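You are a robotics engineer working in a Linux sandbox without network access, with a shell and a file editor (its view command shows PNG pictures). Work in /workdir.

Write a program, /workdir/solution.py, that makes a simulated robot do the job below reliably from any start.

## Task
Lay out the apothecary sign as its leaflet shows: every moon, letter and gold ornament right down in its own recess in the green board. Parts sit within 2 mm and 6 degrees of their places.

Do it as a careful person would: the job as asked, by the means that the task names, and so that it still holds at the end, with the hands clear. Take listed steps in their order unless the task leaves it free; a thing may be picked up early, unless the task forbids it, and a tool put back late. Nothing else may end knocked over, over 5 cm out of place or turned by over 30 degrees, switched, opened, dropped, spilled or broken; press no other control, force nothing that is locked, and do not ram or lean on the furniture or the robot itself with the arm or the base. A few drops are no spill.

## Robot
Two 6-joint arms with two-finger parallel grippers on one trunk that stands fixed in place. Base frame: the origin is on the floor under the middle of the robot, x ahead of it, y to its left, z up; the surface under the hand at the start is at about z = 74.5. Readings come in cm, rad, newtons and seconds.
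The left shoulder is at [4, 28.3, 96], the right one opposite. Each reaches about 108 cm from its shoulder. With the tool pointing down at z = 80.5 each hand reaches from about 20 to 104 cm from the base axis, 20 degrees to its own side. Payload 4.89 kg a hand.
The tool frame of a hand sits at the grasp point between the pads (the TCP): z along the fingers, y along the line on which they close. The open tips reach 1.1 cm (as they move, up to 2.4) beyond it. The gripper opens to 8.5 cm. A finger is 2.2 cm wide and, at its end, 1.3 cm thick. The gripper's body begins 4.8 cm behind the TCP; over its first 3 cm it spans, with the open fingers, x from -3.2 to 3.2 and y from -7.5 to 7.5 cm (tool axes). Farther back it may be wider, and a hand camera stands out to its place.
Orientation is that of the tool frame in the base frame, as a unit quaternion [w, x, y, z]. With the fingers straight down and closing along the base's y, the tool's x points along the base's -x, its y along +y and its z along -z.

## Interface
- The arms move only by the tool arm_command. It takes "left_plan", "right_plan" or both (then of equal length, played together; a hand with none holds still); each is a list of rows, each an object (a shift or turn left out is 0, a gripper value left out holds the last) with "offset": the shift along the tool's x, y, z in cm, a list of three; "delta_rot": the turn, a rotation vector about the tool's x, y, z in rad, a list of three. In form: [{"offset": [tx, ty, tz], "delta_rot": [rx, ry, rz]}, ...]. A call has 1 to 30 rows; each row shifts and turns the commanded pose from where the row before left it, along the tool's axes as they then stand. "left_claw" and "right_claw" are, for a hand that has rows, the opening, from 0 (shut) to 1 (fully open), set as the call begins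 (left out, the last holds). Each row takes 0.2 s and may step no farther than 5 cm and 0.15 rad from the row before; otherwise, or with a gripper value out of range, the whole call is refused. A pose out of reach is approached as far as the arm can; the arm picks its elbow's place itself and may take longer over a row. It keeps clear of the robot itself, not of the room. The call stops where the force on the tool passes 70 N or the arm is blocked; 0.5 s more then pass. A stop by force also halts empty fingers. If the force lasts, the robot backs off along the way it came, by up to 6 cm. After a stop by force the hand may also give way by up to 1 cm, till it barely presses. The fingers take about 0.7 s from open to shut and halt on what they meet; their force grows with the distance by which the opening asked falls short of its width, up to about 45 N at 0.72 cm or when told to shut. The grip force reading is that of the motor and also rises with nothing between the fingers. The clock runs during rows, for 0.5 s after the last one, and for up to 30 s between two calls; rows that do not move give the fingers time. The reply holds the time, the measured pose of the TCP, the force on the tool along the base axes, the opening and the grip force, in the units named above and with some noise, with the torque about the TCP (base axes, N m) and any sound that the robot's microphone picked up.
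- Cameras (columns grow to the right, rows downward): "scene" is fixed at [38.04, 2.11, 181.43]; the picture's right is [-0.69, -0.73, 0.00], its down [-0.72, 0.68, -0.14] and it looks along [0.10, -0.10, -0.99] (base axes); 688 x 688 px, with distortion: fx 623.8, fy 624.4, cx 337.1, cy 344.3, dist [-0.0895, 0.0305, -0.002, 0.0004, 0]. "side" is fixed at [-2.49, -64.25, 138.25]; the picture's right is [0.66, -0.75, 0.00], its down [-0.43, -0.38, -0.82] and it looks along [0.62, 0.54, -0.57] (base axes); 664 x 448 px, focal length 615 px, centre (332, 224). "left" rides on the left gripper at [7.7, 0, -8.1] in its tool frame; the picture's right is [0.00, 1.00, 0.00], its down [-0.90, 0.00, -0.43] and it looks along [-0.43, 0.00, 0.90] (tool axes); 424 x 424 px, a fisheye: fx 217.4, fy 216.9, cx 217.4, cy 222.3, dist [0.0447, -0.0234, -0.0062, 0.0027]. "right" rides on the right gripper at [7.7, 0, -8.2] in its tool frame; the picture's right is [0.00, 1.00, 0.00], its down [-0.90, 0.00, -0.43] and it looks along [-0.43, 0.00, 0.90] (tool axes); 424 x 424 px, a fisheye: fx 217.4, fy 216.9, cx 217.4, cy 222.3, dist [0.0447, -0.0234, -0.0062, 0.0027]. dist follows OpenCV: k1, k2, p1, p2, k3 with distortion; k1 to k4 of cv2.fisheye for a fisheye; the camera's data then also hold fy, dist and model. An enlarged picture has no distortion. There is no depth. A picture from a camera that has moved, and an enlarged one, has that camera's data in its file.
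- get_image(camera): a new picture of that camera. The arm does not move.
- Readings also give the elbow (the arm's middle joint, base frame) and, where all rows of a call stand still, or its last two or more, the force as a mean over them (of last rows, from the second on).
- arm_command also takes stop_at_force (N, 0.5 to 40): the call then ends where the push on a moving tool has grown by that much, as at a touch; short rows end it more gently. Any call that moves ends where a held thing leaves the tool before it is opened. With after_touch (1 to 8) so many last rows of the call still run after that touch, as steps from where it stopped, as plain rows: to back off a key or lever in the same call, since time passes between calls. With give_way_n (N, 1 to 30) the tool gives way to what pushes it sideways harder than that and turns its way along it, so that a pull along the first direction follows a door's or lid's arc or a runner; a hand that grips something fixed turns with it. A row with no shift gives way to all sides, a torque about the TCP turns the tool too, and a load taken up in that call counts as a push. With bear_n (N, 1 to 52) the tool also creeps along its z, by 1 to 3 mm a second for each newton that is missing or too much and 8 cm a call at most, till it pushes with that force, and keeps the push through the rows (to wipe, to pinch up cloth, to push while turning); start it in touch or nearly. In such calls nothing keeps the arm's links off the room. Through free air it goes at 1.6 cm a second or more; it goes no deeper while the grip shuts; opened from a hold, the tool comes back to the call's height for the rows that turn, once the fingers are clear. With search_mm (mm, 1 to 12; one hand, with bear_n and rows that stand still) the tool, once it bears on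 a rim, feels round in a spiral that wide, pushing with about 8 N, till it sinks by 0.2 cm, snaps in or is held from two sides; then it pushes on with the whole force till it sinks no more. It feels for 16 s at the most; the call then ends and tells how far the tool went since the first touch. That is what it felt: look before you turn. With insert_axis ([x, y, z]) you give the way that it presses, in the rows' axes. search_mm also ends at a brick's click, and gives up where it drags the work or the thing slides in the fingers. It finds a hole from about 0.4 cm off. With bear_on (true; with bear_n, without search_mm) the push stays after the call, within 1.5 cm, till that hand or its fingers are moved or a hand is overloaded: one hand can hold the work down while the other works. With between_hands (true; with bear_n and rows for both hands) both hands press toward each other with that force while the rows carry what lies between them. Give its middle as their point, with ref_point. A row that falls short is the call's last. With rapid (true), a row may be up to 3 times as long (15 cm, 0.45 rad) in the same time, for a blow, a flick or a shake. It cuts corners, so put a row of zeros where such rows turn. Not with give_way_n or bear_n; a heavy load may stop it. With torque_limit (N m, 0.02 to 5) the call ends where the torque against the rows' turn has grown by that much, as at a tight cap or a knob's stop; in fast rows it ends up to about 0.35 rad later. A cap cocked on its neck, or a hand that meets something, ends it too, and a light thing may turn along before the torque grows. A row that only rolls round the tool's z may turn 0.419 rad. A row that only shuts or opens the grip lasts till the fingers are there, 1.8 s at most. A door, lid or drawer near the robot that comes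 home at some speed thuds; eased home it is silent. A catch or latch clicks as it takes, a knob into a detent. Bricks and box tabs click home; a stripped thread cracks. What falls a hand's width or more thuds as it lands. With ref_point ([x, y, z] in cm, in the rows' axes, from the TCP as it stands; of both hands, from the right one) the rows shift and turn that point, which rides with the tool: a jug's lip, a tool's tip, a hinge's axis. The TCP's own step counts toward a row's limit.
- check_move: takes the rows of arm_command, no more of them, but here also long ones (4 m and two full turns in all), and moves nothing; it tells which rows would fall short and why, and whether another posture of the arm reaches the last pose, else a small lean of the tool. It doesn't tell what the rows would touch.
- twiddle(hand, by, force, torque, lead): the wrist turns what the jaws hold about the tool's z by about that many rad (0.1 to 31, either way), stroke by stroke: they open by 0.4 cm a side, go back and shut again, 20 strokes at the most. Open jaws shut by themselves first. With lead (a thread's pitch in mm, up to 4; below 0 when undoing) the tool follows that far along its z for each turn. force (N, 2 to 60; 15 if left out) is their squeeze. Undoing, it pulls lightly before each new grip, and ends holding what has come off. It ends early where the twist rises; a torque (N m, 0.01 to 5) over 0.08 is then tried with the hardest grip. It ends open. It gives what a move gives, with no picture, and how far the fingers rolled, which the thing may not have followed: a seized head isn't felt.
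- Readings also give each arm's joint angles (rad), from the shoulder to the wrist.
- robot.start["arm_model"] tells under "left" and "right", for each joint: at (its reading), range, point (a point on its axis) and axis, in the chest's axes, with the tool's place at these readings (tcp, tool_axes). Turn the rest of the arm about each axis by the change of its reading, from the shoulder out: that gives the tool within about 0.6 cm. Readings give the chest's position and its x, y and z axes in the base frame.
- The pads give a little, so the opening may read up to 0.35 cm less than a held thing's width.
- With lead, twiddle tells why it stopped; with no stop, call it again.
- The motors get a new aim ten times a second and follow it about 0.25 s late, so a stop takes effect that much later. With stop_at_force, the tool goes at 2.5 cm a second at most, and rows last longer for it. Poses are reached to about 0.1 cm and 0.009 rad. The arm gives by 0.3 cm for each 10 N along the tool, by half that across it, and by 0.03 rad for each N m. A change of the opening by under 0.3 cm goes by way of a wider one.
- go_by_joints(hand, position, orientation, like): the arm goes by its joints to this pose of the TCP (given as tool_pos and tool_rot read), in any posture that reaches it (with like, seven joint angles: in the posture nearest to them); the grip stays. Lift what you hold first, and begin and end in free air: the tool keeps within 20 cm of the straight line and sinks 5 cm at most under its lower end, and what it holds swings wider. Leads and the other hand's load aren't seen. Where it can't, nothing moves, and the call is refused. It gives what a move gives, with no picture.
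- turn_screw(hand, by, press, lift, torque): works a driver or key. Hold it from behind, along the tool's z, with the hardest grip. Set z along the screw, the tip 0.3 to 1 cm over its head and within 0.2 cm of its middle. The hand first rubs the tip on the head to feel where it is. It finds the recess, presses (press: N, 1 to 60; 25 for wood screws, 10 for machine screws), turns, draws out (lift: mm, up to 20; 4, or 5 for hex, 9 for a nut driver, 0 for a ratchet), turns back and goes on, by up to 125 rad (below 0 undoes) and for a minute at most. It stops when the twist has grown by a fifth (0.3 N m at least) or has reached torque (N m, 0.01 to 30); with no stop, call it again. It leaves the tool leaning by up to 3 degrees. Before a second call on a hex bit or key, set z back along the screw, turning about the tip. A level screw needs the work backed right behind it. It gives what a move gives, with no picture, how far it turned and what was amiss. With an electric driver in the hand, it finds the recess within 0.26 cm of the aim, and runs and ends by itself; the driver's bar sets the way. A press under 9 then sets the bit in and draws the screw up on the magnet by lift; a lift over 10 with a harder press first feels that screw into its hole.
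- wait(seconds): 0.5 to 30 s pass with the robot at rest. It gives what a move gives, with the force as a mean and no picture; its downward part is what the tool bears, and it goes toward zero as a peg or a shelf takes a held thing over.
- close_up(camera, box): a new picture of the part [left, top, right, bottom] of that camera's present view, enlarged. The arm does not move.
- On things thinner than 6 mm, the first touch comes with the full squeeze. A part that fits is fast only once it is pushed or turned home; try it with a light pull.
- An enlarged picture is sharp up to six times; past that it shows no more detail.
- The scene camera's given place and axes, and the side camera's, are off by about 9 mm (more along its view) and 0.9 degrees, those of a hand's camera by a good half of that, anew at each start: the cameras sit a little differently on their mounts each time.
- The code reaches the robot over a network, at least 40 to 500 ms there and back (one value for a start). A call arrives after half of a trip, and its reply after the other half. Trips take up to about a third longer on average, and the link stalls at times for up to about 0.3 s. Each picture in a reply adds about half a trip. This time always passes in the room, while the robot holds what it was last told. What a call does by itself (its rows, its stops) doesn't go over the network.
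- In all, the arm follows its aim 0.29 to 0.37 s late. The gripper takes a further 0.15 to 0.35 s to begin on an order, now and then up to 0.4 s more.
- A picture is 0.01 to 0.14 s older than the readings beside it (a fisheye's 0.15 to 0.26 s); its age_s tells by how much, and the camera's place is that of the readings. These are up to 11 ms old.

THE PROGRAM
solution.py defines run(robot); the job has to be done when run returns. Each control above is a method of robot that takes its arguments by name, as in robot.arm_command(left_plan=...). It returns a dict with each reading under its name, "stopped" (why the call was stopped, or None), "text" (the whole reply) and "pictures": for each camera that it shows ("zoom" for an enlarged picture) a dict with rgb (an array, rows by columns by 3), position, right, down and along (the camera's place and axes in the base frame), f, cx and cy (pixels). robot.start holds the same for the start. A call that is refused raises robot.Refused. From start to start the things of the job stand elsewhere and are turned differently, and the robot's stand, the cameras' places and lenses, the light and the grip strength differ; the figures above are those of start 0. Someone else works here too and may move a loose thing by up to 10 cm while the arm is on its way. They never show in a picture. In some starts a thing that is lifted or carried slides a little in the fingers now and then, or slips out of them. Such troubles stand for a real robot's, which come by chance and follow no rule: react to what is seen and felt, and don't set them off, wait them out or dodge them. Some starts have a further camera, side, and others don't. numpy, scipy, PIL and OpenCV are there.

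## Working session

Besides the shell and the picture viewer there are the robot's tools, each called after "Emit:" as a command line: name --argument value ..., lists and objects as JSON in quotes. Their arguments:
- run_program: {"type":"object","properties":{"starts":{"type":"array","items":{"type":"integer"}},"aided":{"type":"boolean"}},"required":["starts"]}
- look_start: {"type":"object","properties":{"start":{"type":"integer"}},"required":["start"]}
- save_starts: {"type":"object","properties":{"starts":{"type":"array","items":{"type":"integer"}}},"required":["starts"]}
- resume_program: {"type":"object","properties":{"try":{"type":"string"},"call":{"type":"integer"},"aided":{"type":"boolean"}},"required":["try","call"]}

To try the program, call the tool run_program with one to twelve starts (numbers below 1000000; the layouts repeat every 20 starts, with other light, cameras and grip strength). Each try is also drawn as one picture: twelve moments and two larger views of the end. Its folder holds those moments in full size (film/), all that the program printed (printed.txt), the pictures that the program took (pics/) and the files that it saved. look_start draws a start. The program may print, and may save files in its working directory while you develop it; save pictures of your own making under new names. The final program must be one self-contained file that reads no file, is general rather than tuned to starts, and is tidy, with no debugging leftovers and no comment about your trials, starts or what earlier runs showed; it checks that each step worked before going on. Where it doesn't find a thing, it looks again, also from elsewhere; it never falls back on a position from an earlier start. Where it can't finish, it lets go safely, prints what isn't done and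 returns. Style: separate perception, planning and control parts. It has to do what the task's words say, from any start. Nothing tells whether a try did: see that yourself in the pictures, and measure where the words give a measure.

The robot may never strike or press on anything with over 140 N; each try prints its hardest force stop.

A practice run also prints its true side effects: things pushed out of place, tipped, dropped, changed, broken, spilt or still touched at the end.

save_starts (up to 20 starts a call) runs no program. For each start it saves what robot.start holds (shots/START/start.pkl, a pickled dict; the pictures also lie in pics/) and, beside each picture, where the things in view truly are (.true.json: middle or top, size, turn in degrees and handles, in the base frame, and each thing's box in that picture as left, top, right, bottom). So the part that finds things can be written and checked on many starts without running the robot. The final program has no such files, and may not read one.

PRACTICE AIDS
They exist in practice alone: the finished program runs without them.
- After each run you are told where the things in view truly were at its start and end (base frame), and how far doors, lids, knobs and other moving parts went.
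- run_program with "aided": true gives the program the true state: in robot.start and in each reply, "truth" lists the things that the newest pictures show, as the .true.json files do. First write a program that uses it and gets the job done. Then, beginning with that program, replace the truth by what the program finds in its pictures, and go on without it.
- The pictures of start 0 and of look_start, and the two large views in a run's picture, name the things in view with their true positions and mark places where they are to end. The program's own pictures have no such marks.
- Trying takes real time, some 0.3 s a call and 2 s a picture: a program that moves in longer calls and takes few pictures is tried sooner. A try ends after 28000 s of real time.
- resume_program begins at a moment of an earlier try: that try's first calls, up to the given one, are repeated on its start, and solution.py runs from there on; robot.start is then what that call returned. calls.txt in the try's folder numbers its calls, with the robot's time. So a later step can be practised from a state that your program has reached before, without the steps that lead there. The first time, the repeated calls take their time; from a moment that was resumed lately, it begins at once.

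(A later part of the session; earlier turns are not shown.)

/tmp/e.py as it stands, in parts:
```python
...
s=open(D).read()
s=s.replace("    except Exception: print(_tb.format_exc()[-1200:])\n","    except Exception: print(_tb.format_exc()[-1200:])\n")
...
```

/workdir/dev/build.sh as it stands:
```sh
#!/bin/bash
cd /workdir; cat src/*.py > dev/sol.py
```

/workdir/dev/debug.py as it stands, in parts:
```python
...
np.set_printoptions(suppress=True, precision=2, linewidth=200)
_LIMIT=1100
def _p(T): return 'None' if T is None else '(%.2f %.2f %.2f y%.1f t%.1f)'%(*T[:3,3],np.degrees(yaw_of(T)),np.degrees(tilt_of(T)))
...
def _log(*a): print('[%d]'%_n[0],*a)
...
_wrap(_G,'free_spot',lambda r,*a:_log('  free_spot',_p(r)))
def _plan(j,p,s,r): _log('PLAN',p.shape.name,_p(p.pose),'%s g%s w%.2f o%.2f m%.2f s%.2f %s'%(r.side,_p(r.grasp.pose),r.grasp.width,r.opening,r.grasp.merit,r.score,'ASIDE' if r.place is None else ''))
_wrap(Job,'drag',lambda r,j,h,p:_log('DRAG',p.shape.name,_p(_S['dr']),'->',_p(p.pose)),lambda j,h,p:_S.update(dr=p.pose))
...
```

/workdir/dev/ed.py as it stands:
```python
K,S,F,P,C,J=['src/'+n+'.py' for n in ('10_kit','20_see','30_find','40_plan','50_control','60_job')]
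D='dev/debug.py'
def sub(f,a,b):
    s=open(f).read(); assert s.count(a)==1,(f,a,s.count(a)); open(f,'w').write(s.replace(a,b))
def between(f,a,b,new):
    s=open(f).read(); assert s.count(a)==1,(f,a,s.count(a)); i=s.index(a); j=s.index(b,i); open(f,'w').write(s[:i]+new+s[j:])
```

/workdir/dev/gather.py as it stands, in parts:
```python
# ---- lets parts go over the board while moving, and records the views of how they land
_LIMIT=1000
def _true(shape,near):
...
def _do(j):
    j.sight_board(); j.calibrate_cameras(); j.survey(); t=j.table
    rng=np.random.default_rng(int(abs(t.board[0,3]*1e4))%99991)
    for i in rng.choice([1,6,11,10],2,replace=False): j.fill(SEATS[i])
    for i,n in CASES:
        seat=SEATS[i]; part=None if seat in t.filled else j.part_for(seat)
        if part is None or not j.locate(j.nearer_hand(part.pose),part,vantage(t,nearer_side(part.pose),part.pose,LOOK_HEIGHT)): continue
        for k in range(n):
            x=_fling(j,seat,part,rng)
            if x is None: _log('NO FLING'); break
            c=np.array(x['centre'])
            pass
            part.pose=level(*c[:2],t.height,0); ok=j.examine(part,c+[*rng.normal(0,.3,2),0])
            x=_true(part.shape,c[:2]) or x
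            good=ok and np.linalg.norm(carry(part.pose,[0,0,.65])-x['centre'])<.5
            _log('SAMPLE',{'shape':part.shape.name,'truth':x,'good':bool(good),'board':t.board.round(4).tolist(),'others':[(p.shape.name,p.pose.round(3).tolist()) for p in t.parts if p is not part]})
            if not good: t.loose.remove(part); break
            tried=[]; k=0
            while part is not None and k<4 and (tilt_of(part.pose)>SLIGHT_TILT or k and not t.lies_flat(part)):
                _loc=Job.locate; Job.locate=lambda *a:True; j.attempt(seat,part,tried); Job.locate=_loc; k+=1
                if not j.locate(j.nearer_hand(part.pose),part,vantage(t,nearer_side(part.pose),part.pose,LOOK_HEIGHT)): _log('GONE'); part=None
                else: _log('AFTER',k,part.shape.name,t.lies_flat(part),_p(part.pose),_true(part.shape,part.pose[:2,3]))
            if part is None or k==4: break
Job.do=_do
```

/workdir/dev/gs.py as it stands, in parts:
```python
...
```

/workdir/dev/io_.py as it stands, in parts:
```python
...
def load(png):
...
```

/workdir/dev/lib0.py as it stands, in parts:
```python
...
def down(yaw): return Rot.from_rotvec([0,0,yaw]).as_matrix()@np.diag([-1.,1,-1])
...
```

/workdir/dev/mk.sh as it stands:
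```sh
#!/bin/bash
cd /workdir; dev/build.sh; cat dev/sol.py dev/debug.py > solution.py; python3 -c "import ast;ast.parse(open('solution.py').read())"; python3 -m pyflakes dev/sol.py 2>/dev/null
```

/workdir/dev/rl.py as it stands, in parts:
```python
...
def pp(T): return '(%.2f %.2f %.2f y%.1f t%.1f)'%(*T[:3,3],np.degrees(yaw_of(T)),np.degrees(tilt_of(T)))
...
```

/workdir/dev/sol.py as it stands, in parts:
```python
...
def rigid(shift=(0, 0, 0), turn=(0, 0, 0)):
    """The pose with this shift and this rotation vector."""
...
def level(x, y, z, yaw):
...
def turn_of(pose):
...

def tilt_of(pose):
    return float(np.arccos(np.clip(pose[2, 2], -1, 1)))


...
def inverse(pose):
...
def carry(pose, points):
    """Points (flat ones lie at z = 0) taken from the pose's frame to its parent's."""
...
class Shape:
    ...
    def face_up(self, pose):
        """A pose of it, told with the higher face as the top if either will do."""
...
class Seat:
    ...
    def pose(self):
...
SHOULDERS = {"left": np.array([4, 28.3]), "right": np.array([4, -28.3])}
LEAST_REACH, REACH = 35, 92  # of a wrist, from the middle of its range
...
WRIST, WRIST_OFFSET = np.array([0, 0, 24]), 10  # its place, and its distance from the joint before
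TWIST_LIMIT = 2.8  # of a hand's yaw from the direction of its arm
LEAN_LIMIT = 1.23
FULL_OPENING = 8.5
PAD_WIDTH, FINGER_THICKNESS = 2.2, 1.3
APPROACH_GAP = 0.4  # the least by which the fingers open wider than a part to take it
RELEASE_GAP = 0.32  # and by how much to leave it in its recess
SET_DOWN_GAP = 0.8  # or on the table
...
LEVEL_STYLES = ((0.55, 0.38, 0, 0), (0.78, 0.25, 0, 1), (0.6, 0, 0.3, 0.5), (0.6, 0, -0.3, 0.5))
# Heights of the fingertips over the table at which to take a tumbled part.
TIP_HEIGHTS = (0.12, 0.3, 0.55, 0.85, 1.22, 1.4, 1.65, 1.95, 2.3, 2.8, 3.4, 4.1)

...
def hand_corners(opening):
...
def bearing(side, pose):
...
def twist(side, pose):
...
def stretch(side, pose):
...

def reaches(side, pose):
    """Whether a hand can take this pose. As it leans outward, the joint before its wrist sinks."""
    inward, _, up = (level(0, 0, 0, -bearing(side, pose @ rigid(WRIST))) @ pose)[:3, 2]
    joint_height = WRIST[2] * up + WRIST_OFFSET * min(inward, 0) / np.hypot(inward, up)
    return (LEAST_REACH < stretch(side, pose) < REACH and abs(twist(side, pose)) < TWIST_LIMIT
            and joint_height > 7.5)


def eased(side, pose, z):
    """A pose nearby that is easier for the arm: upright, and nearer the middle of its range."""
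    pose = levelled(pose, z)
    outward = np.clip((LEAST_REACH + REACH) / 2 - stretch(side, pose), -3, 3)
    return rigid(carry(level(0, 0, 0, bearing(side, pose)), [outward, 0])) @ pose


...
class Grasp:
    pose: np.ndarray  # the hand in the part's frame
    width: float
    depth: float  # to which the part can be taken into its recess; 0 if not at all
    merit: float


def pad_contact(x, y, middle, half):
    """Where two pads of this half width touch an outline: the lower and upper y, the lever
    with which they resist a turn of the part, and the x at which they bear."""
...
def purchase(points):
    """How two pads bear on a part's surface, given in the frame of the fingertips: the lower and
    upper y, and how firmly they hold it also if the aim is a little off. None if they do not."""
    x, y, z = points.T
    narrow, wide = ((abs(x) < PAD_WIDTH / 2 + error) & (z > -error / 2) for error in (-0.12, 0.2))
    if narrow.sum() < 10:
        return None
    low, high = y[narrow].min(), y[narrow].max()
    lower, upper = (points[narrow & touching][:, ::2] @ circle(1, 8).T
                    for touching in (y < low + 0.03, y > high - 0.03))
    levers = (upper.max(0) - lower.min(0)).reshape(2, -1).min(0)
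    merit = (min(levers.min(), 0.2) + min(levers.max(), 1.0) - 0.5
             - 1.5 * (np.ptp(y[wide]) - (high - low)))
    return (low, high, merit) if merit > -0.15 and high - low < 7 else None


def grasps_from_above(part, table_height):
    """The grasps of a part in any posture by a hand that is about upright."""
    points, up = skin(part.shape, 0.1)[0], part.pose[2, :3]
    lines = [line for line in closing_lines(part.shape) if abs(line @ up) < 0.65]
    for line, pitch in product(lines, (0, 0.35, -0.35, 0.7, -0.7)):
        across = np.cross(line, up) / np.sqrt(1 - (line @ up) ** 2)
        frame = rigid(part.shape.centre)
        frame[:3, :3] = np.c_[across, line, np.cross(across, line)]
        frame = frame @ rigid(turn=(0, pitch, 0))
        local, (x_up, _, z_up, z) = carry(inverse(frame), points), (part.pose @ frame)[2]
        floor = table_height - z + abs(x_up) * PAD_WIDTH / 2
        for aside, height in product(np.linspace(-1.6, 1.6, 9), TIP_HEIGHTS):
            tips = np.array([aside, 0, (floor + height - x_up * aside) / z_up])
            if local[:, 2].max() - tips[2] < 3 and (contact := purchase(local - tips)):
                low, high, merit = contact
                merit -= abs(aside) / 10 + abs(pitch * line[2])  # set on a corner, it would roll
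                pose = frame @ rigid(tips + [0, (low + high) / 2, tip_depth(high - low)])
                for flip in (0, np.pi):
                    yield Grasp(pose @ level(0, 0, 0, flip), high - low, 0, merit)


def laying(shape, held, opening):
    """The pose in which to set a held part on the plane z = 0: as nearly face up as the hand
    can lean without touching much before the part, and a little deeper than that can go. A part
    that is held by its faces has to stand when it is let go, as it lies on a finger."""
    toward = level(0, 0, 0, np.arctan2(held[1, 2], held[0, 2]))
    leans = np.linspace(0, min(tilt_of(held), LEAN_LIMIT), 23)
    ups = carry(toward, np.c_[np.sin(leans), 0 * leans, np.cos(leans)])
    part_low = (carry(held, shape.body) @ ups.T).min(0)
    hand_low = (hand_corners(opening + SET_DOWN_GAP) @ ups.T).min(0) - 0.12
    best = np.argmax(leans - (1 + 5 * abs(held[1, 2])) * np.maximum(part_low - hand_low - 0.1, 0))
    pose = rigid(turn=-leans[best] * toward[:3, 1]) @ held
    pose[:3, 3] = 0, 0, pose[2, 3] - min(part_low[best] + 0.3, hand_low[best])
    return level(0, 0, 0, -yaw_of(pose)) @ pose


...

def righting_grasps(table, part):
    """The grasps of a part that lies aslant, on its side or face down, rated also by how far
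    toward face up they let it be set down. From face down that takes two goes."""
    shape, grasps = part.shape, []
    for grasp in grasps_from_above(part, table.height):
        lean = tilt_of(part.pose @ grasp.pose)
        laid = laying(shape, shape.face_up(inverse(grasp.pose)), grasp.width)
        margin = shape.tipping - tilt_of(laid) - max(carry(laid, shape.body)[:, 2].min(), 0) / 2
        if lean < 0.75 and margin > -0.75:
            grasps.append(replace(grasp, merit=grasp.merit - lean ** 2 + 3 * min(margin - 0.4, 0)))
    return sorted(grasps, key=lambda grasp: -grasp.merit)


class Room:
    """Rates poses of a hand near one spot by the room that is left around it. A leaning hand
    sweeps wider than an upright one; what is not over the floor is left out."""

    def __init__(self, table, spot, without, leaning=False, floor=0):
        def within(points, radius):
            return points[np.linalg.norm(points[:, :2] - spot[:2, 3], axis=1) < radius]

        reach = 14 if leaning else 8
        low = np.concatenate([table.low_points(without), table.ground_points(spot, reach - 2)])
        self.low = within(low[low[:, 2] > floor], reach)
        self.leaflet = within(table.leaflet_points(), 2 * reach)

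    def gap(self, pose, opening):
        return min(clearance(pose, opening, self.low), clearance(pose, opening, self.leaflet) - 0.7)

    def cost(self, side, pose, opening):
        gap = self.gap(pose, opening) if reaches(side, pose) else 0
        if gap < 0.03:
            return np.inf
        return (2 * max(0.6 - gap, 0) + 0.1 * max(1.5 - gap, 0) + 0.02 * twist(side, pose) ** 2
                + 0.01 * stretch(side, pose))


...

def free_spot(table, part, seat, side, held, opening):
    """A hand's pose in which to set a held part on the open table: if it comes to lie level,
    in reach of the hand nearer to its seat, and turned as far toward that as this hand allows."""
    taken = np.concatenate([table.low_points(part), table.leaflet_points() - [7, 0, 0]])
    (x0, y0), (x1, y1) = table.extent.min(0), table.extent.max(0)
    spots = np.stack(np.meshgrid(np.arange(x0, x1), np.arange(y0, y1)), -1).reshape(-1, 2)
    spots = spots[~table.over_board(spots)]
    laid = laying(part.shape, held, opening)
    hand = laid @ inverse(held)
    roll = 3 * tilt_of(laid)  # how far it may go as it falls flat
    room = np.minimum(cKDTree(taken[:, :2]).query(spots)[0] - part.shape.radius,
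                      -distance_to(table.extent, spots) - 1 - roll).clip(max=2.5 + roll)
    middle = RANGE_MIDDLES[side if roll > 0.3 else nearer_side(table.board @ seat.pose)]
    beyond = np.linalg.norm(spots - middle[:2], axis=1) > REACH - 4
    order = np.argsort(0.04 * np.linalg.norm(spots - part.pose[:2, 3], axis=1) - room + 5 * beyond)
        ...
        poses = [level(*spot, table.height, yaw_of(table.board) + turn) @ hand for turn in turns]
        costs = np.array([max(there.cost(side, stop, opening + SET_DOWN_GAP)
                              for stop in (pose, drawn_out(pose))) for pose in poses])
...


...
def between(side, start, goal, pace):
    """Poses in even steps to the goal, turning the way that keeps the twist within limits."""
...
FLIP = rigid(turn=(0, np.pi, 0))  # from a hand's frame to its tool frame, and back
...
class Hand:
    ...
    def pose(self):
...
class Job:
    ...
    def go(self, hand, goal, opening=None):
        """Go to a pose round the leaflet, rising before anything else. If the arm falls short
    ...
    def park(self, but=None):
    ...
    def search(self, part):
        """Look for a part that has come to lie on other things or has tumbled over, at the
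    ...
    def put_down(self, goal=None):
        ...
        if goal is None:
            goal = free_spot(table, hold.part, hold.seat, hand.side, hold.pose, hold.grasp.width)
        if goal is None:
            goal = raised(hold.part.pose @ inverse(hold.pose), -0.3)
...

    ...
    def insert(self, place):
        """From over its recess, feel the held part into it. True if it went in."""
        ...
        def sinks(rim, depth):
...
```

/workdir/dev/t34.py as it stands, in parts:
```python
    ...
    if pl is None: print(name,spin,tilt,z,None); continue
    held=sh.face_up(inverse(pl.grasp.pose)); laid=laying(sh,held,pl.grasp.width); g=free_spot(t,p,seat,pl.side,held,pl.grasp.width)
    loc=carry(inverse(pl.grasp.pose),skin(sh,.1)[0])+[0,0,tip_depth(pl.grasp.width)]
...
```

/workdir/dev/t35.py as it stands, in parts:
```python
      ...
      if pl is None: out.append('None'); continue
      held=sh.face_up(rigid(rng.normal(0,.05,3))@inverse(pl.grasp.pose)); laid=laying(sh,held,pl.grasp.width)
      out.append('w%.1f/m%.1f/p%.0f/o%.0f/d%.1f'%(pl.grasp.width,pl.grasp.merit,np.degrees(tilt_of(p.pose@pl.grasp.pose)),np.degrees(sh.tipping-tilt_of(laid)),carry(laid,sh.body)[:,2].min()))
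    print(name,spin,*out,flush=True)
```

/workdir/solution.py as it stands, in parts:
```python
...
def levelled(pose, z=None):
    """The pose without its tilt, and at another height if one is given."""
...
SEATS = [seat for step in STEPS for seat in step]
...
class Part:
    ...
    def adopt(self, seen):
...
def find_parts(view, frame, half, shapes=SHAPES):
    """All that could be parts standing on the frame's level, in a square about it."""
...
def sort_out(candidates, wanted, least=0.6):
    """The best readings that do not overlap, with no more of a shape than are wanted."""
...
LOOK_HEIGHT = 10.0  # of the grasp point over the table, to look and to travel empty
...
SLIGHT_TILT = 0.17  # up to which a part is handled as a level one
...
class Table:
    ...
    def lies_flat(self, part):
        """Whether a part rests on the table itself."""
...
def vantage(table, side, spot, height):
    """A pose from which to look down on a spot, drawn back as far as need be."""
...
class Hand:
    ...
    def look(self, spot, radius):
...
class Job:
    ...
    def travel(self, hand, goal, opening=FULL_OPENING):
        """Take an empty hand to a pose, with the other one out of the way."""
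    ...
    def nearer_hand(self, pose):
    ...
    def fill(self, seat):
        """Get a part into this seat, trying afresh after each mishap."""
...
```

```bash
cd /workdir && sed -n '/^\[308\] PLAN/,/^\[339\] AFTER/p' runs/028_start6/printed.txt | cut -c1-190; echo; sed -n '/^\[6[0-9]\]/,/^\[8[0-9]\]/p' runs/028_start9/printed.txt | cut -c1-190 | head -30; echo;  sed -n '/^\[450\] PLAN/,/^\[492\]/p' runs/028_start16/printed.txt | cut -c1-190; echo;  sed -n '/^\[588\] PLAN/,/^\[618\] AFTER/p' runs/028_start11/printed.txt | cut -c1-190; grep -h -B3 'PICK FAILED w 2\.[89]' runs/028*/printed.txt | cut -c1-170
```

```text
[308] PLAN crescent (48.42 -1.24 76.35 y87.4 t83.4) right g(1.98 0.00 0.88 y0.0 t83.4) w4.08 o5.68 m0.70 s-3.94 ASIDE
[312]   free_spot (57.00 -30.15 76.49 y-91.5 t67.3)
[319]   PUT DOWN
[326]   changes [50.0 -62.1] [48.5 -57.8] [38.7 -52.8] [48.6 -54.7] [61.3 -53.5] [48.8 -50.5] [47.7 -46.7] [56.7 -27.3] [4.4 5.0] [7.6 18.1] [4.2 19.8]
[339]   tumbled crescent 6 [ 56.69 -27.34  75.84] (56.50 -26.23 75.86 y71.4 t82.3) 0.40 (56.44 -28.53 75.87 y-65.1 t84.8) 0.31 (56.31 -28.42 75.82 y-28.6 t86.2) 0.27
[339]   pale (56.80 -26.81 75.28 y86.1 t85.8) 0.76 (56.80 -26.81 75.28 y86.1 t85.8) 0.76
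[339]   EXAMINE True right crescent [ 56.69 -27.34  75.94] (56.80 -26.81 75.28 y86.1 t85.8)
[339]   LOCATE True right crescent (57.09 -28.43 74.54 y-91.1 t0.0) -> (56.80 -26.81 75.28 y86.1 t85.8)
[339] AFTER 1 crescent False (56.80 -26.81 75.28 y86.1 t85.8) {'name': 'crescent moon', 'centre': [56.7, -27.4, 75.3], 'size': [1.6, 4.1, 1.3], 'yaw': 175.0, 'tilt': 90, 'foot_top_z': [74.5,

[62]   measure left letter R (68.59 2.50 75.14 y-89.7 t0.3) d [0.2 -0.4 0.2] l 0.93
[62]   seated
[65] PLAN gibbous moon (54.68 -27.53 74.51 y170.1 t0.0) right g(-0.00 0.00 2.88 y90.0 t0.0) w3.30 o4.30 m0.74 s-0.66 
[73]   board (69.09 2.81 75.61 y-89.7 t0.0) q0.79 n487 d [0.3 0.2]
[75]   SLID hold (-0.30 0.02 -2.91 y-92.2 t0.3) l0.73 d [-2.6 0.1] -2.1 w 3.27 19.9
[75]   INSERT FAILED
[75]   free_spot (55.97 -24.50 77.12 y2.5 t0.3)
[80]   PUT DOWN

[450] PLAN crescent (51.04 -2.67 76.36 y-84.2 t87.1) right g(-1.54 0.00 1.13 y180.0 t87.1) w4.08 o5.35 m0.53 s-4.19 ASIDE
[454]   GRIP z-aim -0.8 -> 0.8 w 4.01 [0.0 0.0 2.6]
[454]   free_spot (51.68 -18.32 76.45 y-87.4 t67.3)
[455]   STOP stopped in row 4 (right hand): the held thing left the tool; t w 3.91 (51.63 -3.51 80.26 y119.9 t1.4)
[459]   LOST
[459]   PUT DOWN
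[463]   MEASURE FAILED right crescent (50.91 -2.73 74.50 y-82.9 t0.0) d [0.0 0.0 0.0] l -0.32
[475]   tumbled crescent 6 [50.91 -2.73 76.8 ] (51.12 -4.09 76.43 y77.6 t89.7) 0.61 (51.12 -4.09 76.43 y77.4 t89.7) 0.61 (51.11 -4.09 76.43 y58.9 t89.8) 0.61
[475]   pale (50.52 -2.91 76.37 y-78.8 t87.1) 0.75 (50.51 -2.91 76.36 y-75.9 t87.0) 0.75
[475]   EXAMINE True right crescent [50.91 -2.73 74.5 ] (50.52 -2.91 76.37 y-78.8 t87.1)
[475] AFTER 1 crescent False (50.52 -2.91 76.37 y-78.8 t87.1) {'name': 'crescent moon', 'centre': [50.8, -3.5, 76.4], 'size': [1.6, 4.1, 1.3], 'yaw': -44.0, 'tilt': 90, 'foot_top_z': [75.6, 
[475]   NOT SEATED
[475] PLAN crescent (50.52 -2.91 76.37 y-78.8 t87.1) right g(-1.53 0.00 1.13 y180.0 t87.1) w4.08 o5.68 m0.54 s-4.63 ASIDE
[479]   GRIP z-aim 0.5 -> 5.1 w 3.51 [-1.3 -0.5 8.3]
[480]   GRIP z-aim 5.1 -> 5.8 w 5.71 [0.2 0.1 0.4]
[481]   PICK FAILED w 5.71
[485]   touch -0.7 [-0.0 -0.0 0.9]
[486]   wipe (53.33 -3.45 79.59 y118.5 t0.1) [-1.5 0.7 3.4]
[487] DRAG crescent (50.52 -2.91 76.37 y-78.8 t87.1) -> (53.02 -2.91 76.37 y-78.8 t87.1)
[492]   MEASURE FAILED right crescent (53.02 -2.91 76.37 y-78.8 t87.1) d [0.0 0.0 0.0] l 0.00

[588] PLAN half moon (57.62 5.19 76.59 y-144.7 t87.3) left g(-3.11 -0.38 0.65 y96.6 t90.0) w1.30 o2.90 m0.15 s-4.51 ASIDE
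[592]   free_spot (62.07 -12.22 78.00 y-100.9 t48.1)
[597]   PUT DOWN
[605]   changes [76.2 -29.7] [64.9 -12.4]
[618]   tumbled half moon 6 [ 64.85 -12.38  75.81] (65.63 -12.81 75.56 y168.8 t88.0) 0.51 (65.63 -12.81 75.56 y169.0 t88.0) 0.50 (65.63 -12.81 75.56 y170.7 t88.0) 0.50
[618]   pale (64.54 -11.81 75.24 y-98.9 t87.2) 0.74 (64.57 -11.73 75.14 y-99.3 t86.9) 0.74
[618]   EXAMINE True right half moon [ 64.85 -12.38  75.91] (64.35 -12.62 75.57 y45.7 t88.1)
[618] AFTER 1 half moon False (64.35 -12.62 75.57 y45.7 t88.1) {'name': 'half moon', 'centre': [65.1, -12.7, 75.6], 'size': [2.2, 4.4, 1.3], 'yaw': -12.0, 'tilt': 90, 'foot_top_z': [74.5, 76
[348] AFTER 3 crescent False (53.96 31.86 75.29 y157.3 t90.0) {'name': 'crescent moon', 'centre': [54.1, 32.4, 75.3], 'size': [1.6, 4.1, 1.3], 'yaw': -23.0, 'tilt': 90, '
[348] PLAN crescent (53.96 31.86 75.29 y157.3 t90.0) left g(-3.11 0.12 0.65 y-92.2 t90.0) w1.30 o2.90 m-0.40 s-5.30 ASIDE
[352]   GRIP z-aim -0.2 -> 0.9 w 0.01 [-1.1 -0.1 4.4]
[354]   PICK FAILED w 2.87
--
[743] PLAN thick crescent (56.35 15.07 76.46 y-30.3 t87.5) left g(-3.25 0.13 0.65 y87.8 t90.0) w1.30 o2.90 m-0.18 s-4.78 ASIDE
[747]   GRIP z-aim -0.3 -> 1.6 w 0.46 [-0.1 -0.4 3.4]
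[748]   GRIP z-aim 1.6 -> 1.8 w 2.97 [0.1 0.1 0.1]
[749]   PICK FAILED w 2.97
--
[284] PLAN crescent (60.33 -14.61 76.24 y-19.4 t87.4) right g(-2.96 -0.53 0.65 y-79.9 t90.0) w1.30 o2.90 m-0.19 s-4.83 ASIDE
[288]   GRIP z-aim 0.6 -> 2.8 w 0.45 [-0.5 0.4 3.5]
[289]   GRIP z-aim 2.8 -> 4.0 w 2.9 [0.1 0.1 0.3]
[290]   PICK FAILED w 2.9
--
[306] PLAN crescent (60.35 -14.62 76.21 y9.0 t84.0) right g(-2.99 -0.32 0.65 y96.1 t90.0) w1.30 o2.90 m-0.28 s-5.28 ASIDE
[310]   GRIP z-aim 0.4 -> 2.3 w 0.4 [-0.9 0.0 3.8]
[311]   GRIP z-aim 2.3 -> 2.0 w 2.9 [0.1 -0.0 0.6]
[312]   PICK FAILED w 2.9
```

```bash
cd /workdir && dev/build.sh && cp dev/sol.py solution.py && cat >> solution.py <<'EOF'

import pickle
def run(robot):
    j=Job(robot); j.park(); rng=np.random.default_rng(0); out=[]
    h=j.hands['left']; j.go(h,level(55,20,90,0),4)
    for k in range(700):
        x,y=rng.uniform(36,90),rng.uniform(-35,50); a=rng.uniform(0,6.3); lean=rng.uniform(.4,1.23)
        g=level(x,y,77.5+(k%2)*7,rng.uniform(-3.14,3.14))@rigid(turn=(lean*np.cos(a),lean*np.sin(a),0))
        if not reaches('left',g) or carry(g,hand_corners(4))[:,2].min()<g[2,3]-4: continue
        ps=between('left',h.aim,g,4); ps=ps[::-1][::int(np.ceil(len(ps)/29))][::-1]
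        st=[inverse(a@FLIP)@b@FLIP for a,b in zip([h.aim]+ps,ps)]
        r=robot.check_move(left_plan=[{"offset":s[:3,3].tolist(),"delta_rot":turn_of(s).tolist()} for s in st])
        out.append((g,r['text']))
        if len(out)<3: print({k:v for k,v in r.items() if k!='pictures'})
    pickle.dump(out,open('reach.pkl','wb')); print(len(out))
EOF
```

```text
(no output)
```

Emit:
run_program --starts '[5]' --aided true

```text
start 5: the program ran to its end; ended at 40 s after 293 calls; force stops 0; side effects: none; picture: runs/029_start5/film.png
truly, at the start (base frame, cm): recessed sign board middle [66.6, -2.5, 75.2], turned -90.0 degrees; full moon middle [58.2, 35.3, 75.1], turned -13.0 degrees; gibbous moon middle [54.9, -36.6, 75.1], turned -77.0 degrees; half moon middle [60.6, -43.0, 75.1], turned -78.0 degrees; thick crescent moon middle [49.2, 19.0, 75.1], turned -2.0 degrees; crescent moon middle [58.8, -25.4, 75.1], turned 88.0 degrees; thin crescent moon middle [64.8, 28.8, 75.1], turned -67.0 degrees; sign letter a middle [70.5, 31.1, 75.1], turned -82.0 degrees; sign letter f middle [61.5, 21.5, 75.1], turned -73.0 degrees; sign letter a middle [47.9, -34.0, 75.1], turned 173.0 degrees; sign letter e middle [64.3, 34.5, 75.1], turned -178.0 degrees; sign letter r middle [53.4, 29.5, 75.1], turned 79.0 degrees; sign letter i middle [67.1, -35.5, 75.1], turned 108.0 degrees; sign letter e middle [69.9, -24.8, 75.1], turned -4.0 degrees; sign letter s middle [49.1, -26.8, 75.1], turned 169.0 degrees; gold scroll middle [74.1, -31.9, 75.2], turned -7.0 degrees
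truly, at the end (base frame, cm): recessed sign board middle [66.6, -2.5, 75.2], turned -90.0 degrees; full moon middle [58.2, 35.3, 75.1], turned -13.0 degrees; gibbous moon middle [54.9, -36.6, 75.1], turned -77.0 degrees; half moon middle [60.6, -43.0, 75.1], turned -78.0 degrees; thick crescent moon middle [49.2, 19.0, 75.1], turned -2.0 degrees; crescent moon middle [58.8, -25.4, 75.1], turned 88.0 degrees; thin crescent moon middle [64.8, 28.8, 75.1], turned -67.0 degrees; sign letter a middle [70.5, 31.1, 75.1], turned -82.0 degrees; sign letter f middle [61.5, 21.5, 75.1], turned -73.0 degrees; sign letter a middle [47.9, -34.0, 75.1], turned 173.0 degrees; sign letter e middle [64.3, 34.5, 75.1], turned -178.0 degrees; sign letter r middle [53.4, 29.5, 75.1], turned 79.0 degrees; sign letter i middle [67.1, -35.5, 75.1], turned 108.0 degrees; sign letter e middle [69.9, -24.8, 75.1], turned -4.0 degrees; sign letter s middle [49.1, -26.8, 75.1], turned 169.0 degrees; gold scroll middle [74.1, -31.9, 75.2], turned -7.0 degrees
49.1, -26.8, 75.1], 'size': [2.6, 3.3, 1.3], 'yaw': 169.0, 'tilt': 0, 'foot_top_z': [74.5, 75.8]}, {'name': 'gold scroll', 'centre': [74.1, -31.9, 75.2], 'size': [6.2, 5.0, 1.5], 'yaw': -7.0, 'tilt': 0, 'foot_top_z': [74.5, 76.0]}]}
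{'stopped': None, 'text': 'every row is in reach', 'every row is in reach': '', 'truth': [{'name': 'recessed sign board', 'centre': [66.6, -2.5, 75.2], 'size': [36.0, 28.0, 1.3], 'yaw': -90.0, 'tilt': 0, 'foot_top_z': [74.5, 75.8]}, {'name': 'full moon', 'centre': [58.2, 35.3, 75.1], 'size': [4.4, 4.4, 1.3], 'yaw': -13.0, 'tilt': 0, 'foot_top_z': [74.5, 75.8]}, {'name': 'gibbous moon', 'centre': [54.9, -36.6, 75.1], 'size': [3.3, 4.4, 1.3], 'yaw': -77.0, 'tilt': 0, 'foot_top_z': [74.5, 75.8]}, {'name': 'half moon', 'centre': [60.6, -43.0, 75.1], 'size': [2.2, 4.4, 1.3], 'yaw': -78.0, 'tilt': 0, 'foot_top_z': [74.5, 75.8]}, {'name': 'thick crescent moon', 'centre': [49.2, 19.0, 75.1], 'size': [1.9, 4.3, 1.3], 'yaw': -2.0, 'tilt': 0, 'foot_top_z': [74.5, 75.8]}, {'name': 'crescent moon', 'centre': [58.8, -25.4, 75.1], 'size': [1.6, 4.1, 1.3], 'yaw': 88.0, 'tilt': 0, 'foot_top_z': [74.5, 75.8]}, {'name': 'thin crescent moon', 'centre': [64.8, 28.8, 75.1], 'size': [1.2, 3.7, 1.3], 'yaw': -67.0, 'tilt': 0, 'foot_top_z': [74.5, 75.8]}, {'name': 'sign letter a', 'centre': [70.5, 31.1, 75.1], 'size': [3.0, 3.3, 1.3], 'yaw': -82.0, 'tilt': 0, 'foot_top_z': [74.5, 75.8]}, {'name': 'sign letter f', 'centre': [61.5, 21.5, 75.1], 'size': [2.5, 3.3, 1.3], 'yaw': -73.0, 'tilt': 0, 'foot_top_z': [74.5, 75.8]}, {'name': 'sign letter a', 'centre': [47.9, -34.0, 75.1], 'size': [3.0, 3.3, 1.3], 'yaw': 173.0, 'tilt': 0, 'foot_top_z': [74.5, 75.8]}, {'name': 'sign letter e', 'centre': [64.3, 34.5, 75.1], 'size': [2.5, 3.3, 1.3], 'yaw': -178.0, 'tilt': 0, 'foot_top_z': [74.5, 75.8]}, {'name': 'sign letter r', 'centre': [53.4, 29.5, 75.1], 'size': [2.6, 3.3, 1.3], 'yaw': 79.0, 'tilt': 0, 'foot_top_z': [74.5, 75.8]}, {'name': 'sign letter i', 'centre': [67.1, -35.5, 75.1], 'size': [1.7, 3.3, 1.3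], 'yaw': 108.0, 'tilt': 0, 'foot_top_z': [74.5, 75.8]}, {'name': 'sign letter e', 'centre': [69.9, -24.8, 75.1], 'size': [2.5, 3.3, 1.3], 'yaw': -4.0, 'tilt': 0, 'foot_top_z': [74.5, 75.8]}, {'name': 'sign letter s', 'centre': [49.1, -26.8, 75.1], 'size': [2.6, 3.3, 1.3], 'yaw': 169.0, 'tilt': 0, 'foot_top_z': [74.5, 75.8]}, {'name': 'gold scroll', 'centre': [74.1, -31.9, 75.2], 'size': [6.2, 5.0, 1.5], 'yaw': -7.0, 'tilt': 0, 'foot_top_z': [74.5, 76.0]}]}
290
```

```bash
cd /workdir && ls runs/029_start5 && cat > dev/t39.py <<'EOF'
from rl import *
import pickle,collections
out=pickle.load(open('runs/029_start5/reach.pkl','rb'))
bad=[(g,t) for g,t in out if 'every row' not in t]
print(len(out),len(bad))
for g,t in bad:
    w=carry(g,WRIST); z=(level(0,0,0,-bearing('left',g@rigid(WRIST)))@g)[:3,2]
    print(pp(g),'wrist',w,'z',z,'str %.0f tw %.2f'%(stretch('left',g),twist('left',g)),t[:230].replace('\n',' '))
EOF
python3 dev/t39.py | cut -c1-330 | head -50
```

```text
calls.txt
film
film.png
pics
printed.txt
reach.pkl
solution.py
290 4
(63.59 7.26 77.50 y-21.7 t62.2) wrist [82.66 -2.06 88.71] z [ 0.88 -0.08  0.47] str 90 tw -0.04 left hand would fall short: row 11 (row 11: joint 3 at its end (1 is at the shoulder); short by 0.7 cm and 0.035 rad; no clear posture reaches the last pose from here; it does with the tool turned by [0.0, -0.401, -0.332] rad abou
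(41.33 -31.67 77.50 y9.5 t43.7) wrist [ 30.48 -44.23  94.85] z [ 0.34 -0.6   0.72] str 90 tw 1.18 left hand would fall short: row 13, 14 (row 13: the arm would meet the other arm; short by 3.4 cm and 0.052 rad; no clear posture reaches the last pose from here; it does with the tool turned by [-0.436, 0.262, -0.087] rad about t
(40.41 -32.10 77.50 y-50.1 t44.2) wrist [ 30.11 -45.3   94.69] z [ 0.37 -0.59  0.72] str 91 tw 0.15 left hand would fall short: row 13, 14 (row 13: the arm would meet the other arm; short by 3.1 cm and 0.07 rad; no clear posture reaches the last pose from here)
(41.22 -22.86 77.50 y44.8 t34.3) wrist [ 28.08 -26.01  97.34] z [-0.1  -0.55  0.83] str 72 tw 1.72 left hand would fall short: row 12 (row 12: the arm would meet the other arm; short by 1.6 cm and 0.035 rad; no clear posture reaches the last pose from here; it does with the tool turned by [-0.157, -0.157, -0.14] rad about the b
```

```bash
cd /workdir && cat >> dev/t39.py <<'EOF'
print()
for g,t in sorted(out,key=lambda o:np.linalg.norm(carry(o[0],WRIST)[:2]-[10,-35]))[:22]:
    w=carry(g,WRIST); print(w,'%.0f'%np.linalg.norm(w[:2]-[10,-35]),'every' in t,pp(g))
EOF
python3 dev/t39.py | tail -22
```

```text
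[ 28.08 -26.01  97.34] 20 False (41.22 -22.86 77.50 y44.8 t34.3)
[ 30.1  -25.4   97.22] 22 True (42.00 -32.15 77.50 y51.8 t34.7)
[ 32.09 -32.05 106.57] 22 True (40.61 -28.02 84.50 y85.5 t23.1)
[ 30.48 -44.23  94.85] 22 False (41.33 -31.67 77.50 y9.5 t43.7)
[ 30.11 -45.3   94.69] 23 False (40.41 -32.10 77.50 y-50.1 t44.2)
[ 33.05 -41.26 104.32] 24 True (36.71 -28.23 84.50 y46.9 t34.3)
[ 31.32 -22.14 103.35] 25 True (43.01 -12.96 84.50 y-12.8 t38.3)
[ 29.44 -17.32  96.98] 26 True (40.77 -9.07 77.50 y80.0 t35.7)
[ 30.4  -15.99 101.95] 28 True (45.11 -23.41 84.50 y23.5 t43.4)
[ 27.19 -12.98  98.27] 28 True (38.81 -16.07 77.50 y-131.5 t30.1)
[ 41.07 -38.58 101.28] 31 True (42.51 -21.49 84.50 y-46.1 t45.6)
[ 31.4  -10.91  94.82] 32 True (45.24 -1.71 77.50 y31.1 t43.8)
[ 42.15 -30.06  97.32] 33 True (55.10 -33.99 77.50 y-86.4 t34.3)
[ 42.17 -29.63  89.43] 33 True (46.31 -9.22 77.50 y-61.8 t60.2)
[ 40.55 -21.46  94.39] 33 True (57.24 -24.93 77.50 y-123.3 t45.3)
[ 40.48 -19.22  97.81] 34 True (53.26 -19.06 77.50 y32.0 t32.2)
[ 38.51 -15.55  98.26] 35 True (47.63 -23.42 77.50 y-60.0 t30.1)
[ 42.22 -20.54  98.27] 35 True (41.23 -8.56 77.50 y-7.4 t30.1)
[ 42.13 -18.34 105.01] 36 True (43.02 -30.77 84.50 y-70.7 t31.3)
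[ 42.25 -17.88  97.75] 37 True (42.57 -30.76 77.50 y-46.1 t32.5)
[ 46.8  -30.79 101.82] 37 True (56.10 -17.03 84.50 y170.4 t43.8)
[28.18 -2.65 96.7 ] 37 True (41.62 -7.80 77.50 y39.1 t36.9)
```

```bash
cd /workdir && cat > /tmp/e.py <<'EOF'
import sys; sys.path.insert(0,'dev')
from ed import *
between(P,'def reaches(side, pose):','def eased(','''def reaches(side, pose):
    """Whether a hand can take this pose, clear of both arms. As it leans outward, the joint
    before its wrist sinks."""
    inward, _, up = (level(0, 0, 0, -bearing(side, pose @ rigid(WRIST))) @ pose)[:3, 2]
    joint_height = WRIST[2] * up + WRIST_OFFSET * min(inward, 0) / np.hypot(inward, up)
    return (stretch(side, pose) < REACH and abs(twist(side, pose)) < TWIST_LIMIT
            and joint_height > 7.5 and all(stretch(arm, pose) > LEAST_REACH for arm in SHOULDERS))


''')
sub(P,'''PAD_WIDTH, FINGER_THICKNESS = 2.2, 1.3
''','''PAD_WIDTH, FINGER_THICKNESS = 2.2, 1.3
TIP_ROUNDING = 0.3  # the end of a pad, which holds nothing
''')
sub(P,'''TIP_HEIGHTS = (''','''HOLLOW, FACE = 0, 2  # the axes of a part out of a crescent's hollow, and out of the top face
ROLL_OVER = 1.9  # a crescent rolls onto its back if its hollow is this near to pointing up
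TIP_HEIGHTS = (''')
s=open(P).read()
a='# Heights of the fingertips over the table at which to take a tumbled part.\n'
i=s.index(a); j=s.index('TIP_HEIGHTS = (')
s=s[:i]+s[i+len(a):j]+a+s[j:]
s=s.replace("TIP_HEIGHTS = (0.12, 0.3, 0.55, 0.85, 1.22, 1.4, 1.65, 1.95, 2.3, 2.8, 3.4, 4.1)","TIP_HEIGHTS = (0.12, 0.3, 0.55, 0.85, 1.22, 1.4, 1.65, 1.95, 2.25, 2.6, 3.0, 3.5, 4.1)")
open(P,'w').write(s)
sub(P,'''    merit: float


def pad_contact''','''    merit: float
    up: int = FACE  # the part's axis to turn up in setting it down


def pad_contact''')
sub(P,'''    narrow, wide = ((abs(x) < PAD_WIDTH / 2 + error) & (z > -error / 2) for error in (-0.12, 0.2))
''','''    narrow = (abs(x) < PAD_WIDTH / 2 - 0.12) & (z > TIP_ROUNDING + 0.04)
    wide = (abs(x) < PAD_WIDTH / 2 + 0.2) & (z > 0)
''')
sub(P,'''             - 1.5 * (np.ptp(y[wide]) - (high - low)))''','''             - 3 * (np.ptp(y[wide]) - (high - low)))''')
sub(P,'''                merit -= abs(aside) / 10 + abs(pitch * line[2])  # set on a corner, it would roll
''','')
sub(P,'''yield Grasp(pose @ level(0, 0, 0, flip), high - low, 0, merit)''','''yield Grasp(pose @ level(0, 0, 0, flip), high - low, 0, merit - abs(aside) / 10)''')
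between(P,'def laying(','    ups = carry(toward','''def laying(shape, held, opening, up):
    """The pose in which to set a held part on the plane z = 0: with this axis as far up as the
    hand can lean without touching much before the part, and a little deeper than that can go. A
    part that is held by its faces has to stand when it is let go, as it lies on a finger."""
    toward = level(0, 0, 0, np.arctan2(held[1, up], held[0, up]))
    leans = np.linspace(0, min(slant(held, up), LEAN_LIMIT), 23)
''')
between(P,'def righting_grasps(','class Room:','''def righting_grasps(table, part):
    """The grasps of a part that lies aslant, on its side or face down, rated also by how far
    toward face up they let it be set down. From face down that takes two goes, and so it may for
    a crescent that stands on its horns: rolled onto its back, it offers those to the fingers."""
    shape, grasps = part.shape, []
    for grasp in grasps_from_above(part, table.height):
        lean, held = tilt_of(part.pose @ grasp.pose), shape.face_up(inverse(grasp.pose))
        by_faces = abs(held[1, FACE]) > 0.9
        ways = [(FACE, shape.tipping, lean * by_faces)]  # set on a corner, it would roll
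        ways += [(HOLLOW, ROLL_OVER, 0.3)] * bool(by_faces and held[2, HOLLOW] < -0.3)
        for up, tipping, cost in ways:
            laid = laying(shape, held, grasp.width, up)
            margin = tipping - slant(laid, up) - max(carry(laid, shape.body)[:, 2].min(), 0) / 2
            if lean < 0.75 and margin > -0.75:
                merit = grasp.merit - cost - lean ** 2 + 3 * min(margin - 0.4, 0)
                grasps.append(replace(grasp, merit=merit, up=up))
    return sorted(grasps, key=lambda grasp: -grasp.merit)


''')
sub(K,'''def tilt_of(pose):
    return float(np.arccos(np.clip(pose[2, 2], -1, 1)))
''','''def tilt_of(pose, axis=2):
    """How far one of the pose's axes is from pointing up."""
    return float(np.arccos(np.clip(pose[2, axis], -1, 1)))
''')
s=open(P).read().replace('slant(held, up)','tilt_of(held, up)').replace('slant(laid, up)','tilt_of(laid, up)')
s=s.replace('def free_spot(table, part, seat, side, held, opening):','def free_spot(table, part, seat, side, held, grasp):')
s=s.replace('    laid = laying(part.shape, held, opening)\n','    laid = laying(part.shape, held, grasp.width, grasp.up)\n')
s=s.replace('there.cost(side, stop, opening + SET_DOWN_GAP)','there.cost(side, stop, grasp.width + SET_DOWN_GAP)')
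open(P,'w').write(s)
sub(J,'hold.pose, hold.grasp.width)\n        if goal is None:','hold.pose, hold.grasp)\n        if goal is None:')
EOF
python3 /tmp/e.py; dev/mk.sh; awk 'length>100' dev/sol.py
sed -i 's/laid=laying(sh,held,pl.grasp.width)/laid=laying(sh,held,pl.grasp.width,pl.grasp.up)/; s/pl.side,held,pl.grasp.width)/pl.side,held,pl.grasp)/' dev/t34.py dev/t35.py
sed -i "s|out.append('w%.1f/m%.1f/p%.0f/o%.0f/d%.1f'%(pl.grasp.width,|out.append('%sw%.1f/m%.1f/p%.0f/o%.0f/d%.1f'%('R'*(pl.grasp.up==0),pl.grasp.width,|; s|np.degrees(sh.tipping-tilt_of(laid)),carry|np.degrees((sh.tipping if pl.grasp.up else ROLL_OVER)-tilt_of(laid,pl.grasp.up)),carry|" dev/t35.py
(timeout 500 python3 dev/t35.py "thin crescent" crescent > /tmp/a.txt 2>&1 & timeout 500 python3 dev/t35.py "thick crescent" "half moon" "gibbous moon" >/tmp/b.txt 2>&1; wait); cat /tmp/a.txt /tmp/b.txt
```

```text
thin crescent 90 w3.6/m0.4/p1/o19/d-0.0 w3.6/m0.3/p5/o19/d-0.1 w3.6/m0.5/p0/o21/d-0.1 w3.6/m0.5/p1/o21/d-0.0 w3.6/m0.4/p2/o20/d-0.0 w3.6/m0.5/p1/o21/d-0.0 w3.6/m0.5/p0/o22/d-0.1 w3.6/m0.5/p1/o20/d-0.0 w3.6/m0.6/p1/o22/d0.0 w3.6/m0.6/p1/o22/d-0.0
thin crescent -90 Rw1.3/m-0.2/p20/o13/d-0.3 Rw1.3/m0.0/p20/o20/d-0.1 Rw1.3/m-0.2/p20/o15/d-0.3 Rw1.3/m0.2/p20/o21/d-0.3 Rw1.3/m0.2/p20/o23/d-0.1 Rw1.3/m0.1/p20/o20/d-0.1 Rw1.3/m-0.0/p20/o17/d-0.3 Rw1.3/m0.0/p20/o20/d-0.1 Rw1.3/m0.1/p20/o21/d-0.2 Rw1.3/m-0.0/p20/o17/d-0.3
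crescent 90 w4.1/m0.6/p4/o29/d0.1 w4.1/m0.5/p20/o38/d0.1 w4.1/m0.5/p20/o38/d0.1 w4.1/m0.6/p1/o28/d0.1 w4.1/m0.6/p3/o32/d0.3 w4.1/m0.4/p20/o40/d0.1 w4.1/m0.7/p2/o34/d0.3 w4.1/m0.6/p20/o32/d0.1 w4.1/m0.5/p20/o38/d0.1 w4.1/m0.6/p20/o36/d0.1
crescent -90 Rw1.3/m0.2/p20/o23/d-0.3 Rw1.3/m0.2/p20/o22/d-0.3 Rw1.3/m0.0/p21/o18/d0.0 Rw1.3/m0.2/p20/o23/d-0.3 Rw1.3/m0.1/p20/o19/d0.1 Rw1.3/m0.3/p20/o26/d0.1 Rw1.3/m0.1/p20/o21/d-0.1 Rw1.3/m0.2/p20/o22/d-0.3 Rw1.3/m0.1/p20/o20/d-0.3 Rw1.3/m0.1/p20/o21/d-0.3
thick crescent 90 w4.3/m0.6/p20/o39/d0.1 w4.3/m0.6/p5/o32/d0.2 w4.3/m0.7/p0/o34/d0.2 w4.3/m0.6/p20/o40/d0.1 w4.3/m0.6/p20/o38/d0.1 w4.3/m0.7/p1/o33/d0.4 w4.3/m0.7/p0/o34/d0.3 w4.3/m0.7/p1/o33/d0.3 w4.3/m0.6/p20/o33/d0.1 w4.3/m0.7/p1/o35/d0.4
thick crescent -90 Rw1.3/m-0.1/p20/o16/d-0.2 Rw1.3/m0.1/p20/o20/d-0.1 Rw1.3/m0.0/p20/o18/d-0.2 Rw1.3/m0.3/p20/o25/d-0.1 Rw1.3/m0.3/p20/o23/d-0.1 Rw1.3/m0.1/p20/o20/d-0.1 Rw1.3/m0.1/p20/o20/d-0.2 Rw1.3/m0.1/p20/o20/d-0.1 Rw1.3/m0.2/p20/o21/d-0.2 Rw1.3/m0.1/p20/o20/d-0.2
half moon 90 w4.4/m0.6/p4/o33/d0.2 w4.4/m0.6/p20/o42/d0.1 w4.4/m0.6/p20/o42/d0.1 w4.4/m0.7/p1/o36/d0.4 w4.4/m0.7/p3/o36/d0.5 w4.4/m0.6/p20/o44/d0.1 w4.4/m0.7/p2/o38/d0.5 w4.4/m0.6/p20/o42/d0.1 w4.4/m0.6/p20/o43/d0.1 w4.4/m0.6/p20/o40/d0.1
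half moon -90 Rw1.3/m0.3/p20/o23/d-0.2 Rw1.3/m0.2/p20/o22/d-0.0 w4.3/m0.2/p2/o38/d0.5 Rw1.3/m0.3/p20/o23/d-0.2 Rw1.3/m0.1/p20/o19/d-0.1 Rw1.3/m0.3/p20/o26/d-0.1 Rw1.3/m0.2/p20/o21/d-0.3 Rw1.3/m0.2/p20/o22/d-0.3 Rw1.3/m0.1/p20/o20/d-0.3 Rw1.3/m0.2/p20/o21/d-0.3
gibbous moon 90 w4.4/m0.7/p2/o45/d0.4 w4.4/m0.6/p11/o23/d-0.3 w4.4/m0.7/p2/o23/d-0.1 w4.4/m0.7/p4/o45/d0.2 w1.3/m0.7/p0/o25/d0.0 w1.3/m0.7/p1/o25/d-0.2 w4.4/m0.7/p2/o46/d0.2 w4.4/m0.7/p3/o47/d0.4 w4.4/m0.6/p20/o57/d0.1 w4.4/m0.6/p21/o55/d0.1
gibbous moon -90 w4.4/m0.7/p3/o50/d0.4 w1.3/m0.7/p3/o25/d0.1 w1.3/m0.7/p0/o25/d0.0 w4.4/m0.7/p2/o45/d0.4 w1.3/m0.7/p2/o25/d0.0 w4.4/m0.7/p2/o24/d-0.0 w4.4/m0.7/p2/o46/d0.4 w4.4/m0.7/p3/o47/d0.4 w1.3/m0.7/p0/o25/d-0.1 w4.4/m0.7/p1/o22/d-0.0
```

```bash
cd /workdir && cat > dev/t40.py <<'EOF'
import glob,re,collections,numpy as np
def td(o): return np.sqrt(5.715**2-(o/2-.49)**2)-3.27
st=collections.defaultdict(lambda:collections.Counter())
for f in sorted(glob.glob('runs/02[0-2]*/printed.txt')):
    cur=None
    for l in open(f):
        m=re.search(r'PLAN (.*?) \(.*t0\.0\) (\w+) g\(\S+ \S+ (\S+) y\S+ t(\S+)\) w(\S+)',l)
        if m:
            cur=(m.group(1),round(float(m.group(3))-td(float(m.group(5))),1),m.group(4)); st[cur]['n']+=1
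        elif 'PLAN' in l: cur=None
        elif cur:
            for k in ('LOST','PICK FAILED','SLID','INSERT FAILED','NOT SEATED'):
                if k in l: st[cur][k]+=1
for k in sorted(st): print(k,dict(st[k]))
EOF
python3 dev/t40.py
```

```text
('crescent', np.float64(0.5), '0.0') {'n': 21, 'PICK FAILED': 2, 'LOST': 1}
('full moon', np.float64(0.5), '0.0') {'n': 18, 'SLID': 1, 'INSERT FAILED': 1}
('gibbous moon', np.float64(0.6), '0.0') {'n': 17, 'SLID': 1, 'INSERT FAILED': 1, 'LOST': 1}
('gold crest', np.float64(0.5), '17.2') {'n': 1}
('gold crest', np.float64(0.8), '0.0') {'n': 19, 'LOST': 1, 'SLID': 1, 'INSERT FAILED': 1}
('half moon', np.float64(0.5), '0.0') {'n': 18, 'PICK FAILED': 1}
('left gold scroll', np.float64(0.5), '0.0') {'n': 19, 'NOT SEATED': 1, 'SLID': 1, 'INSERT FAILED': 1}
('letter A', np.float64(0.5), '0.0') {'n': 38, 'SLID': 1, 'INSERT FAILED': 1, 'LOST': 3, 'NOT SEATED': 2}
('letter E', np.float64(0.6), '0.0') {'n': 36, 'INSERT FAILED': 2}
('letter F', np.float64(0.6), '0.0') {'n': 18, 'LOST': 1}
('letter I', np.float64(0.6), '0.0') {'n': 18, 'LOST': 2, 'NOT SEATED': 2}
('letter I', np.float64(0.8), '0.0') {'n': 1}
('letter R', np.float64(0.6), '0.0') {'n': 17}
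('letter S', np.float64(0.5), '0.0') {'n': 21, 'LOST': 1, 'NOT SEATED': 1, 'PICK FAILED': 2, 'SLID': 2, 'INSERT FAILED': 3}
('letter S', np.float64(0.6), '0.0') {'n': 6, 'INSERT FAILED': 3, 'LOST': 1, 'NOT SEATED': 1}
('right gold scroll', np.float64(0.5), '0.0') {'n': 17, 'NOT SEATED': 1}
('thick crescent', np.float64(0.5), '0.0') {'n': 18, 'LOST': 1}
('thin crescent', np.float64(0.5), '0.0') {'n': 19, 'LOST': 2}
('thin crescent', np.float64(0.8), '0.0') {'n': 1}
```

```bash
cd /workdir && python3 - <<'EOF'
s=open('dev/gather.py').read()
s=s.replace("""            pass
            part.pose=level(*c[:2],t.height,0); ok""","""            if min(x['tilt'],180-x['tilt'])<3 and part.shape.axis:
                flip=x['tilt']>90; part.pose=level(*c[:2],x['foot_top_z'][0],np.radians(x['yaw'])); h=j.nearer_hand(part.pose)
                j.travel(h,vantage(t,h.side,part.pose,LOOK_HEIGHT)); v=h.look(c,5)
                r=sort_out(find_parts(v,levelled(part.pose),1.5,[part.shape]),[part.shape])
                if r: part.adopt(r[0]); _log('FLAT'); continue
            part.pose=level(*c[:2],t.height,0); ok""")
s=s.replace("while part is not None and k<4 and (tilt_of(part.pose)>SLIGHT_TILT or k and not t.lies_flat(part)):","while part is not None and k<5 and tilt_of(part.pose)>SLIGHT_TILT:")
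s=s.replace("if part is None or k==4: break","if part is None or k==5: break\n        j.fill(seat); _log('FILLED',seat.shape.name,seat in t.filled)")
s=s.replace("for i in rng.choice([1,6,11,10],2,replace=False): j.fill(SEATS[i])\n","pass\n")
s=s.replace("_LIMIT=1000","_LIMIT=1100")
open('dev/gather.py','w').write(s)
s=open('dev/debug.py').read()
s=s.replace("'ASIDE' if r.place is None else ''","('ASIDE' if r.grasp.up else 'ROLL ASIDE') if r.place is None else ''")
open('dev/debug.py','w').write(s)
s=open('dev/gs.py').read().replace("FAILED|","PICK FAILED|INSERT FAILED|FILLED|")
open('dev/gs.py','w').write(s)
EOF
dev/mk.sh; sed "s/CASES/[(0,6),(4,8),(3,8),(5,6)]/" dev/gather.py >> solution.py; rm -rf runs/02[3-7]_*/film runs/029*; df -h . | tail -1
```

```text
/dev/vda        252G  2.7G   79G   4% /
```

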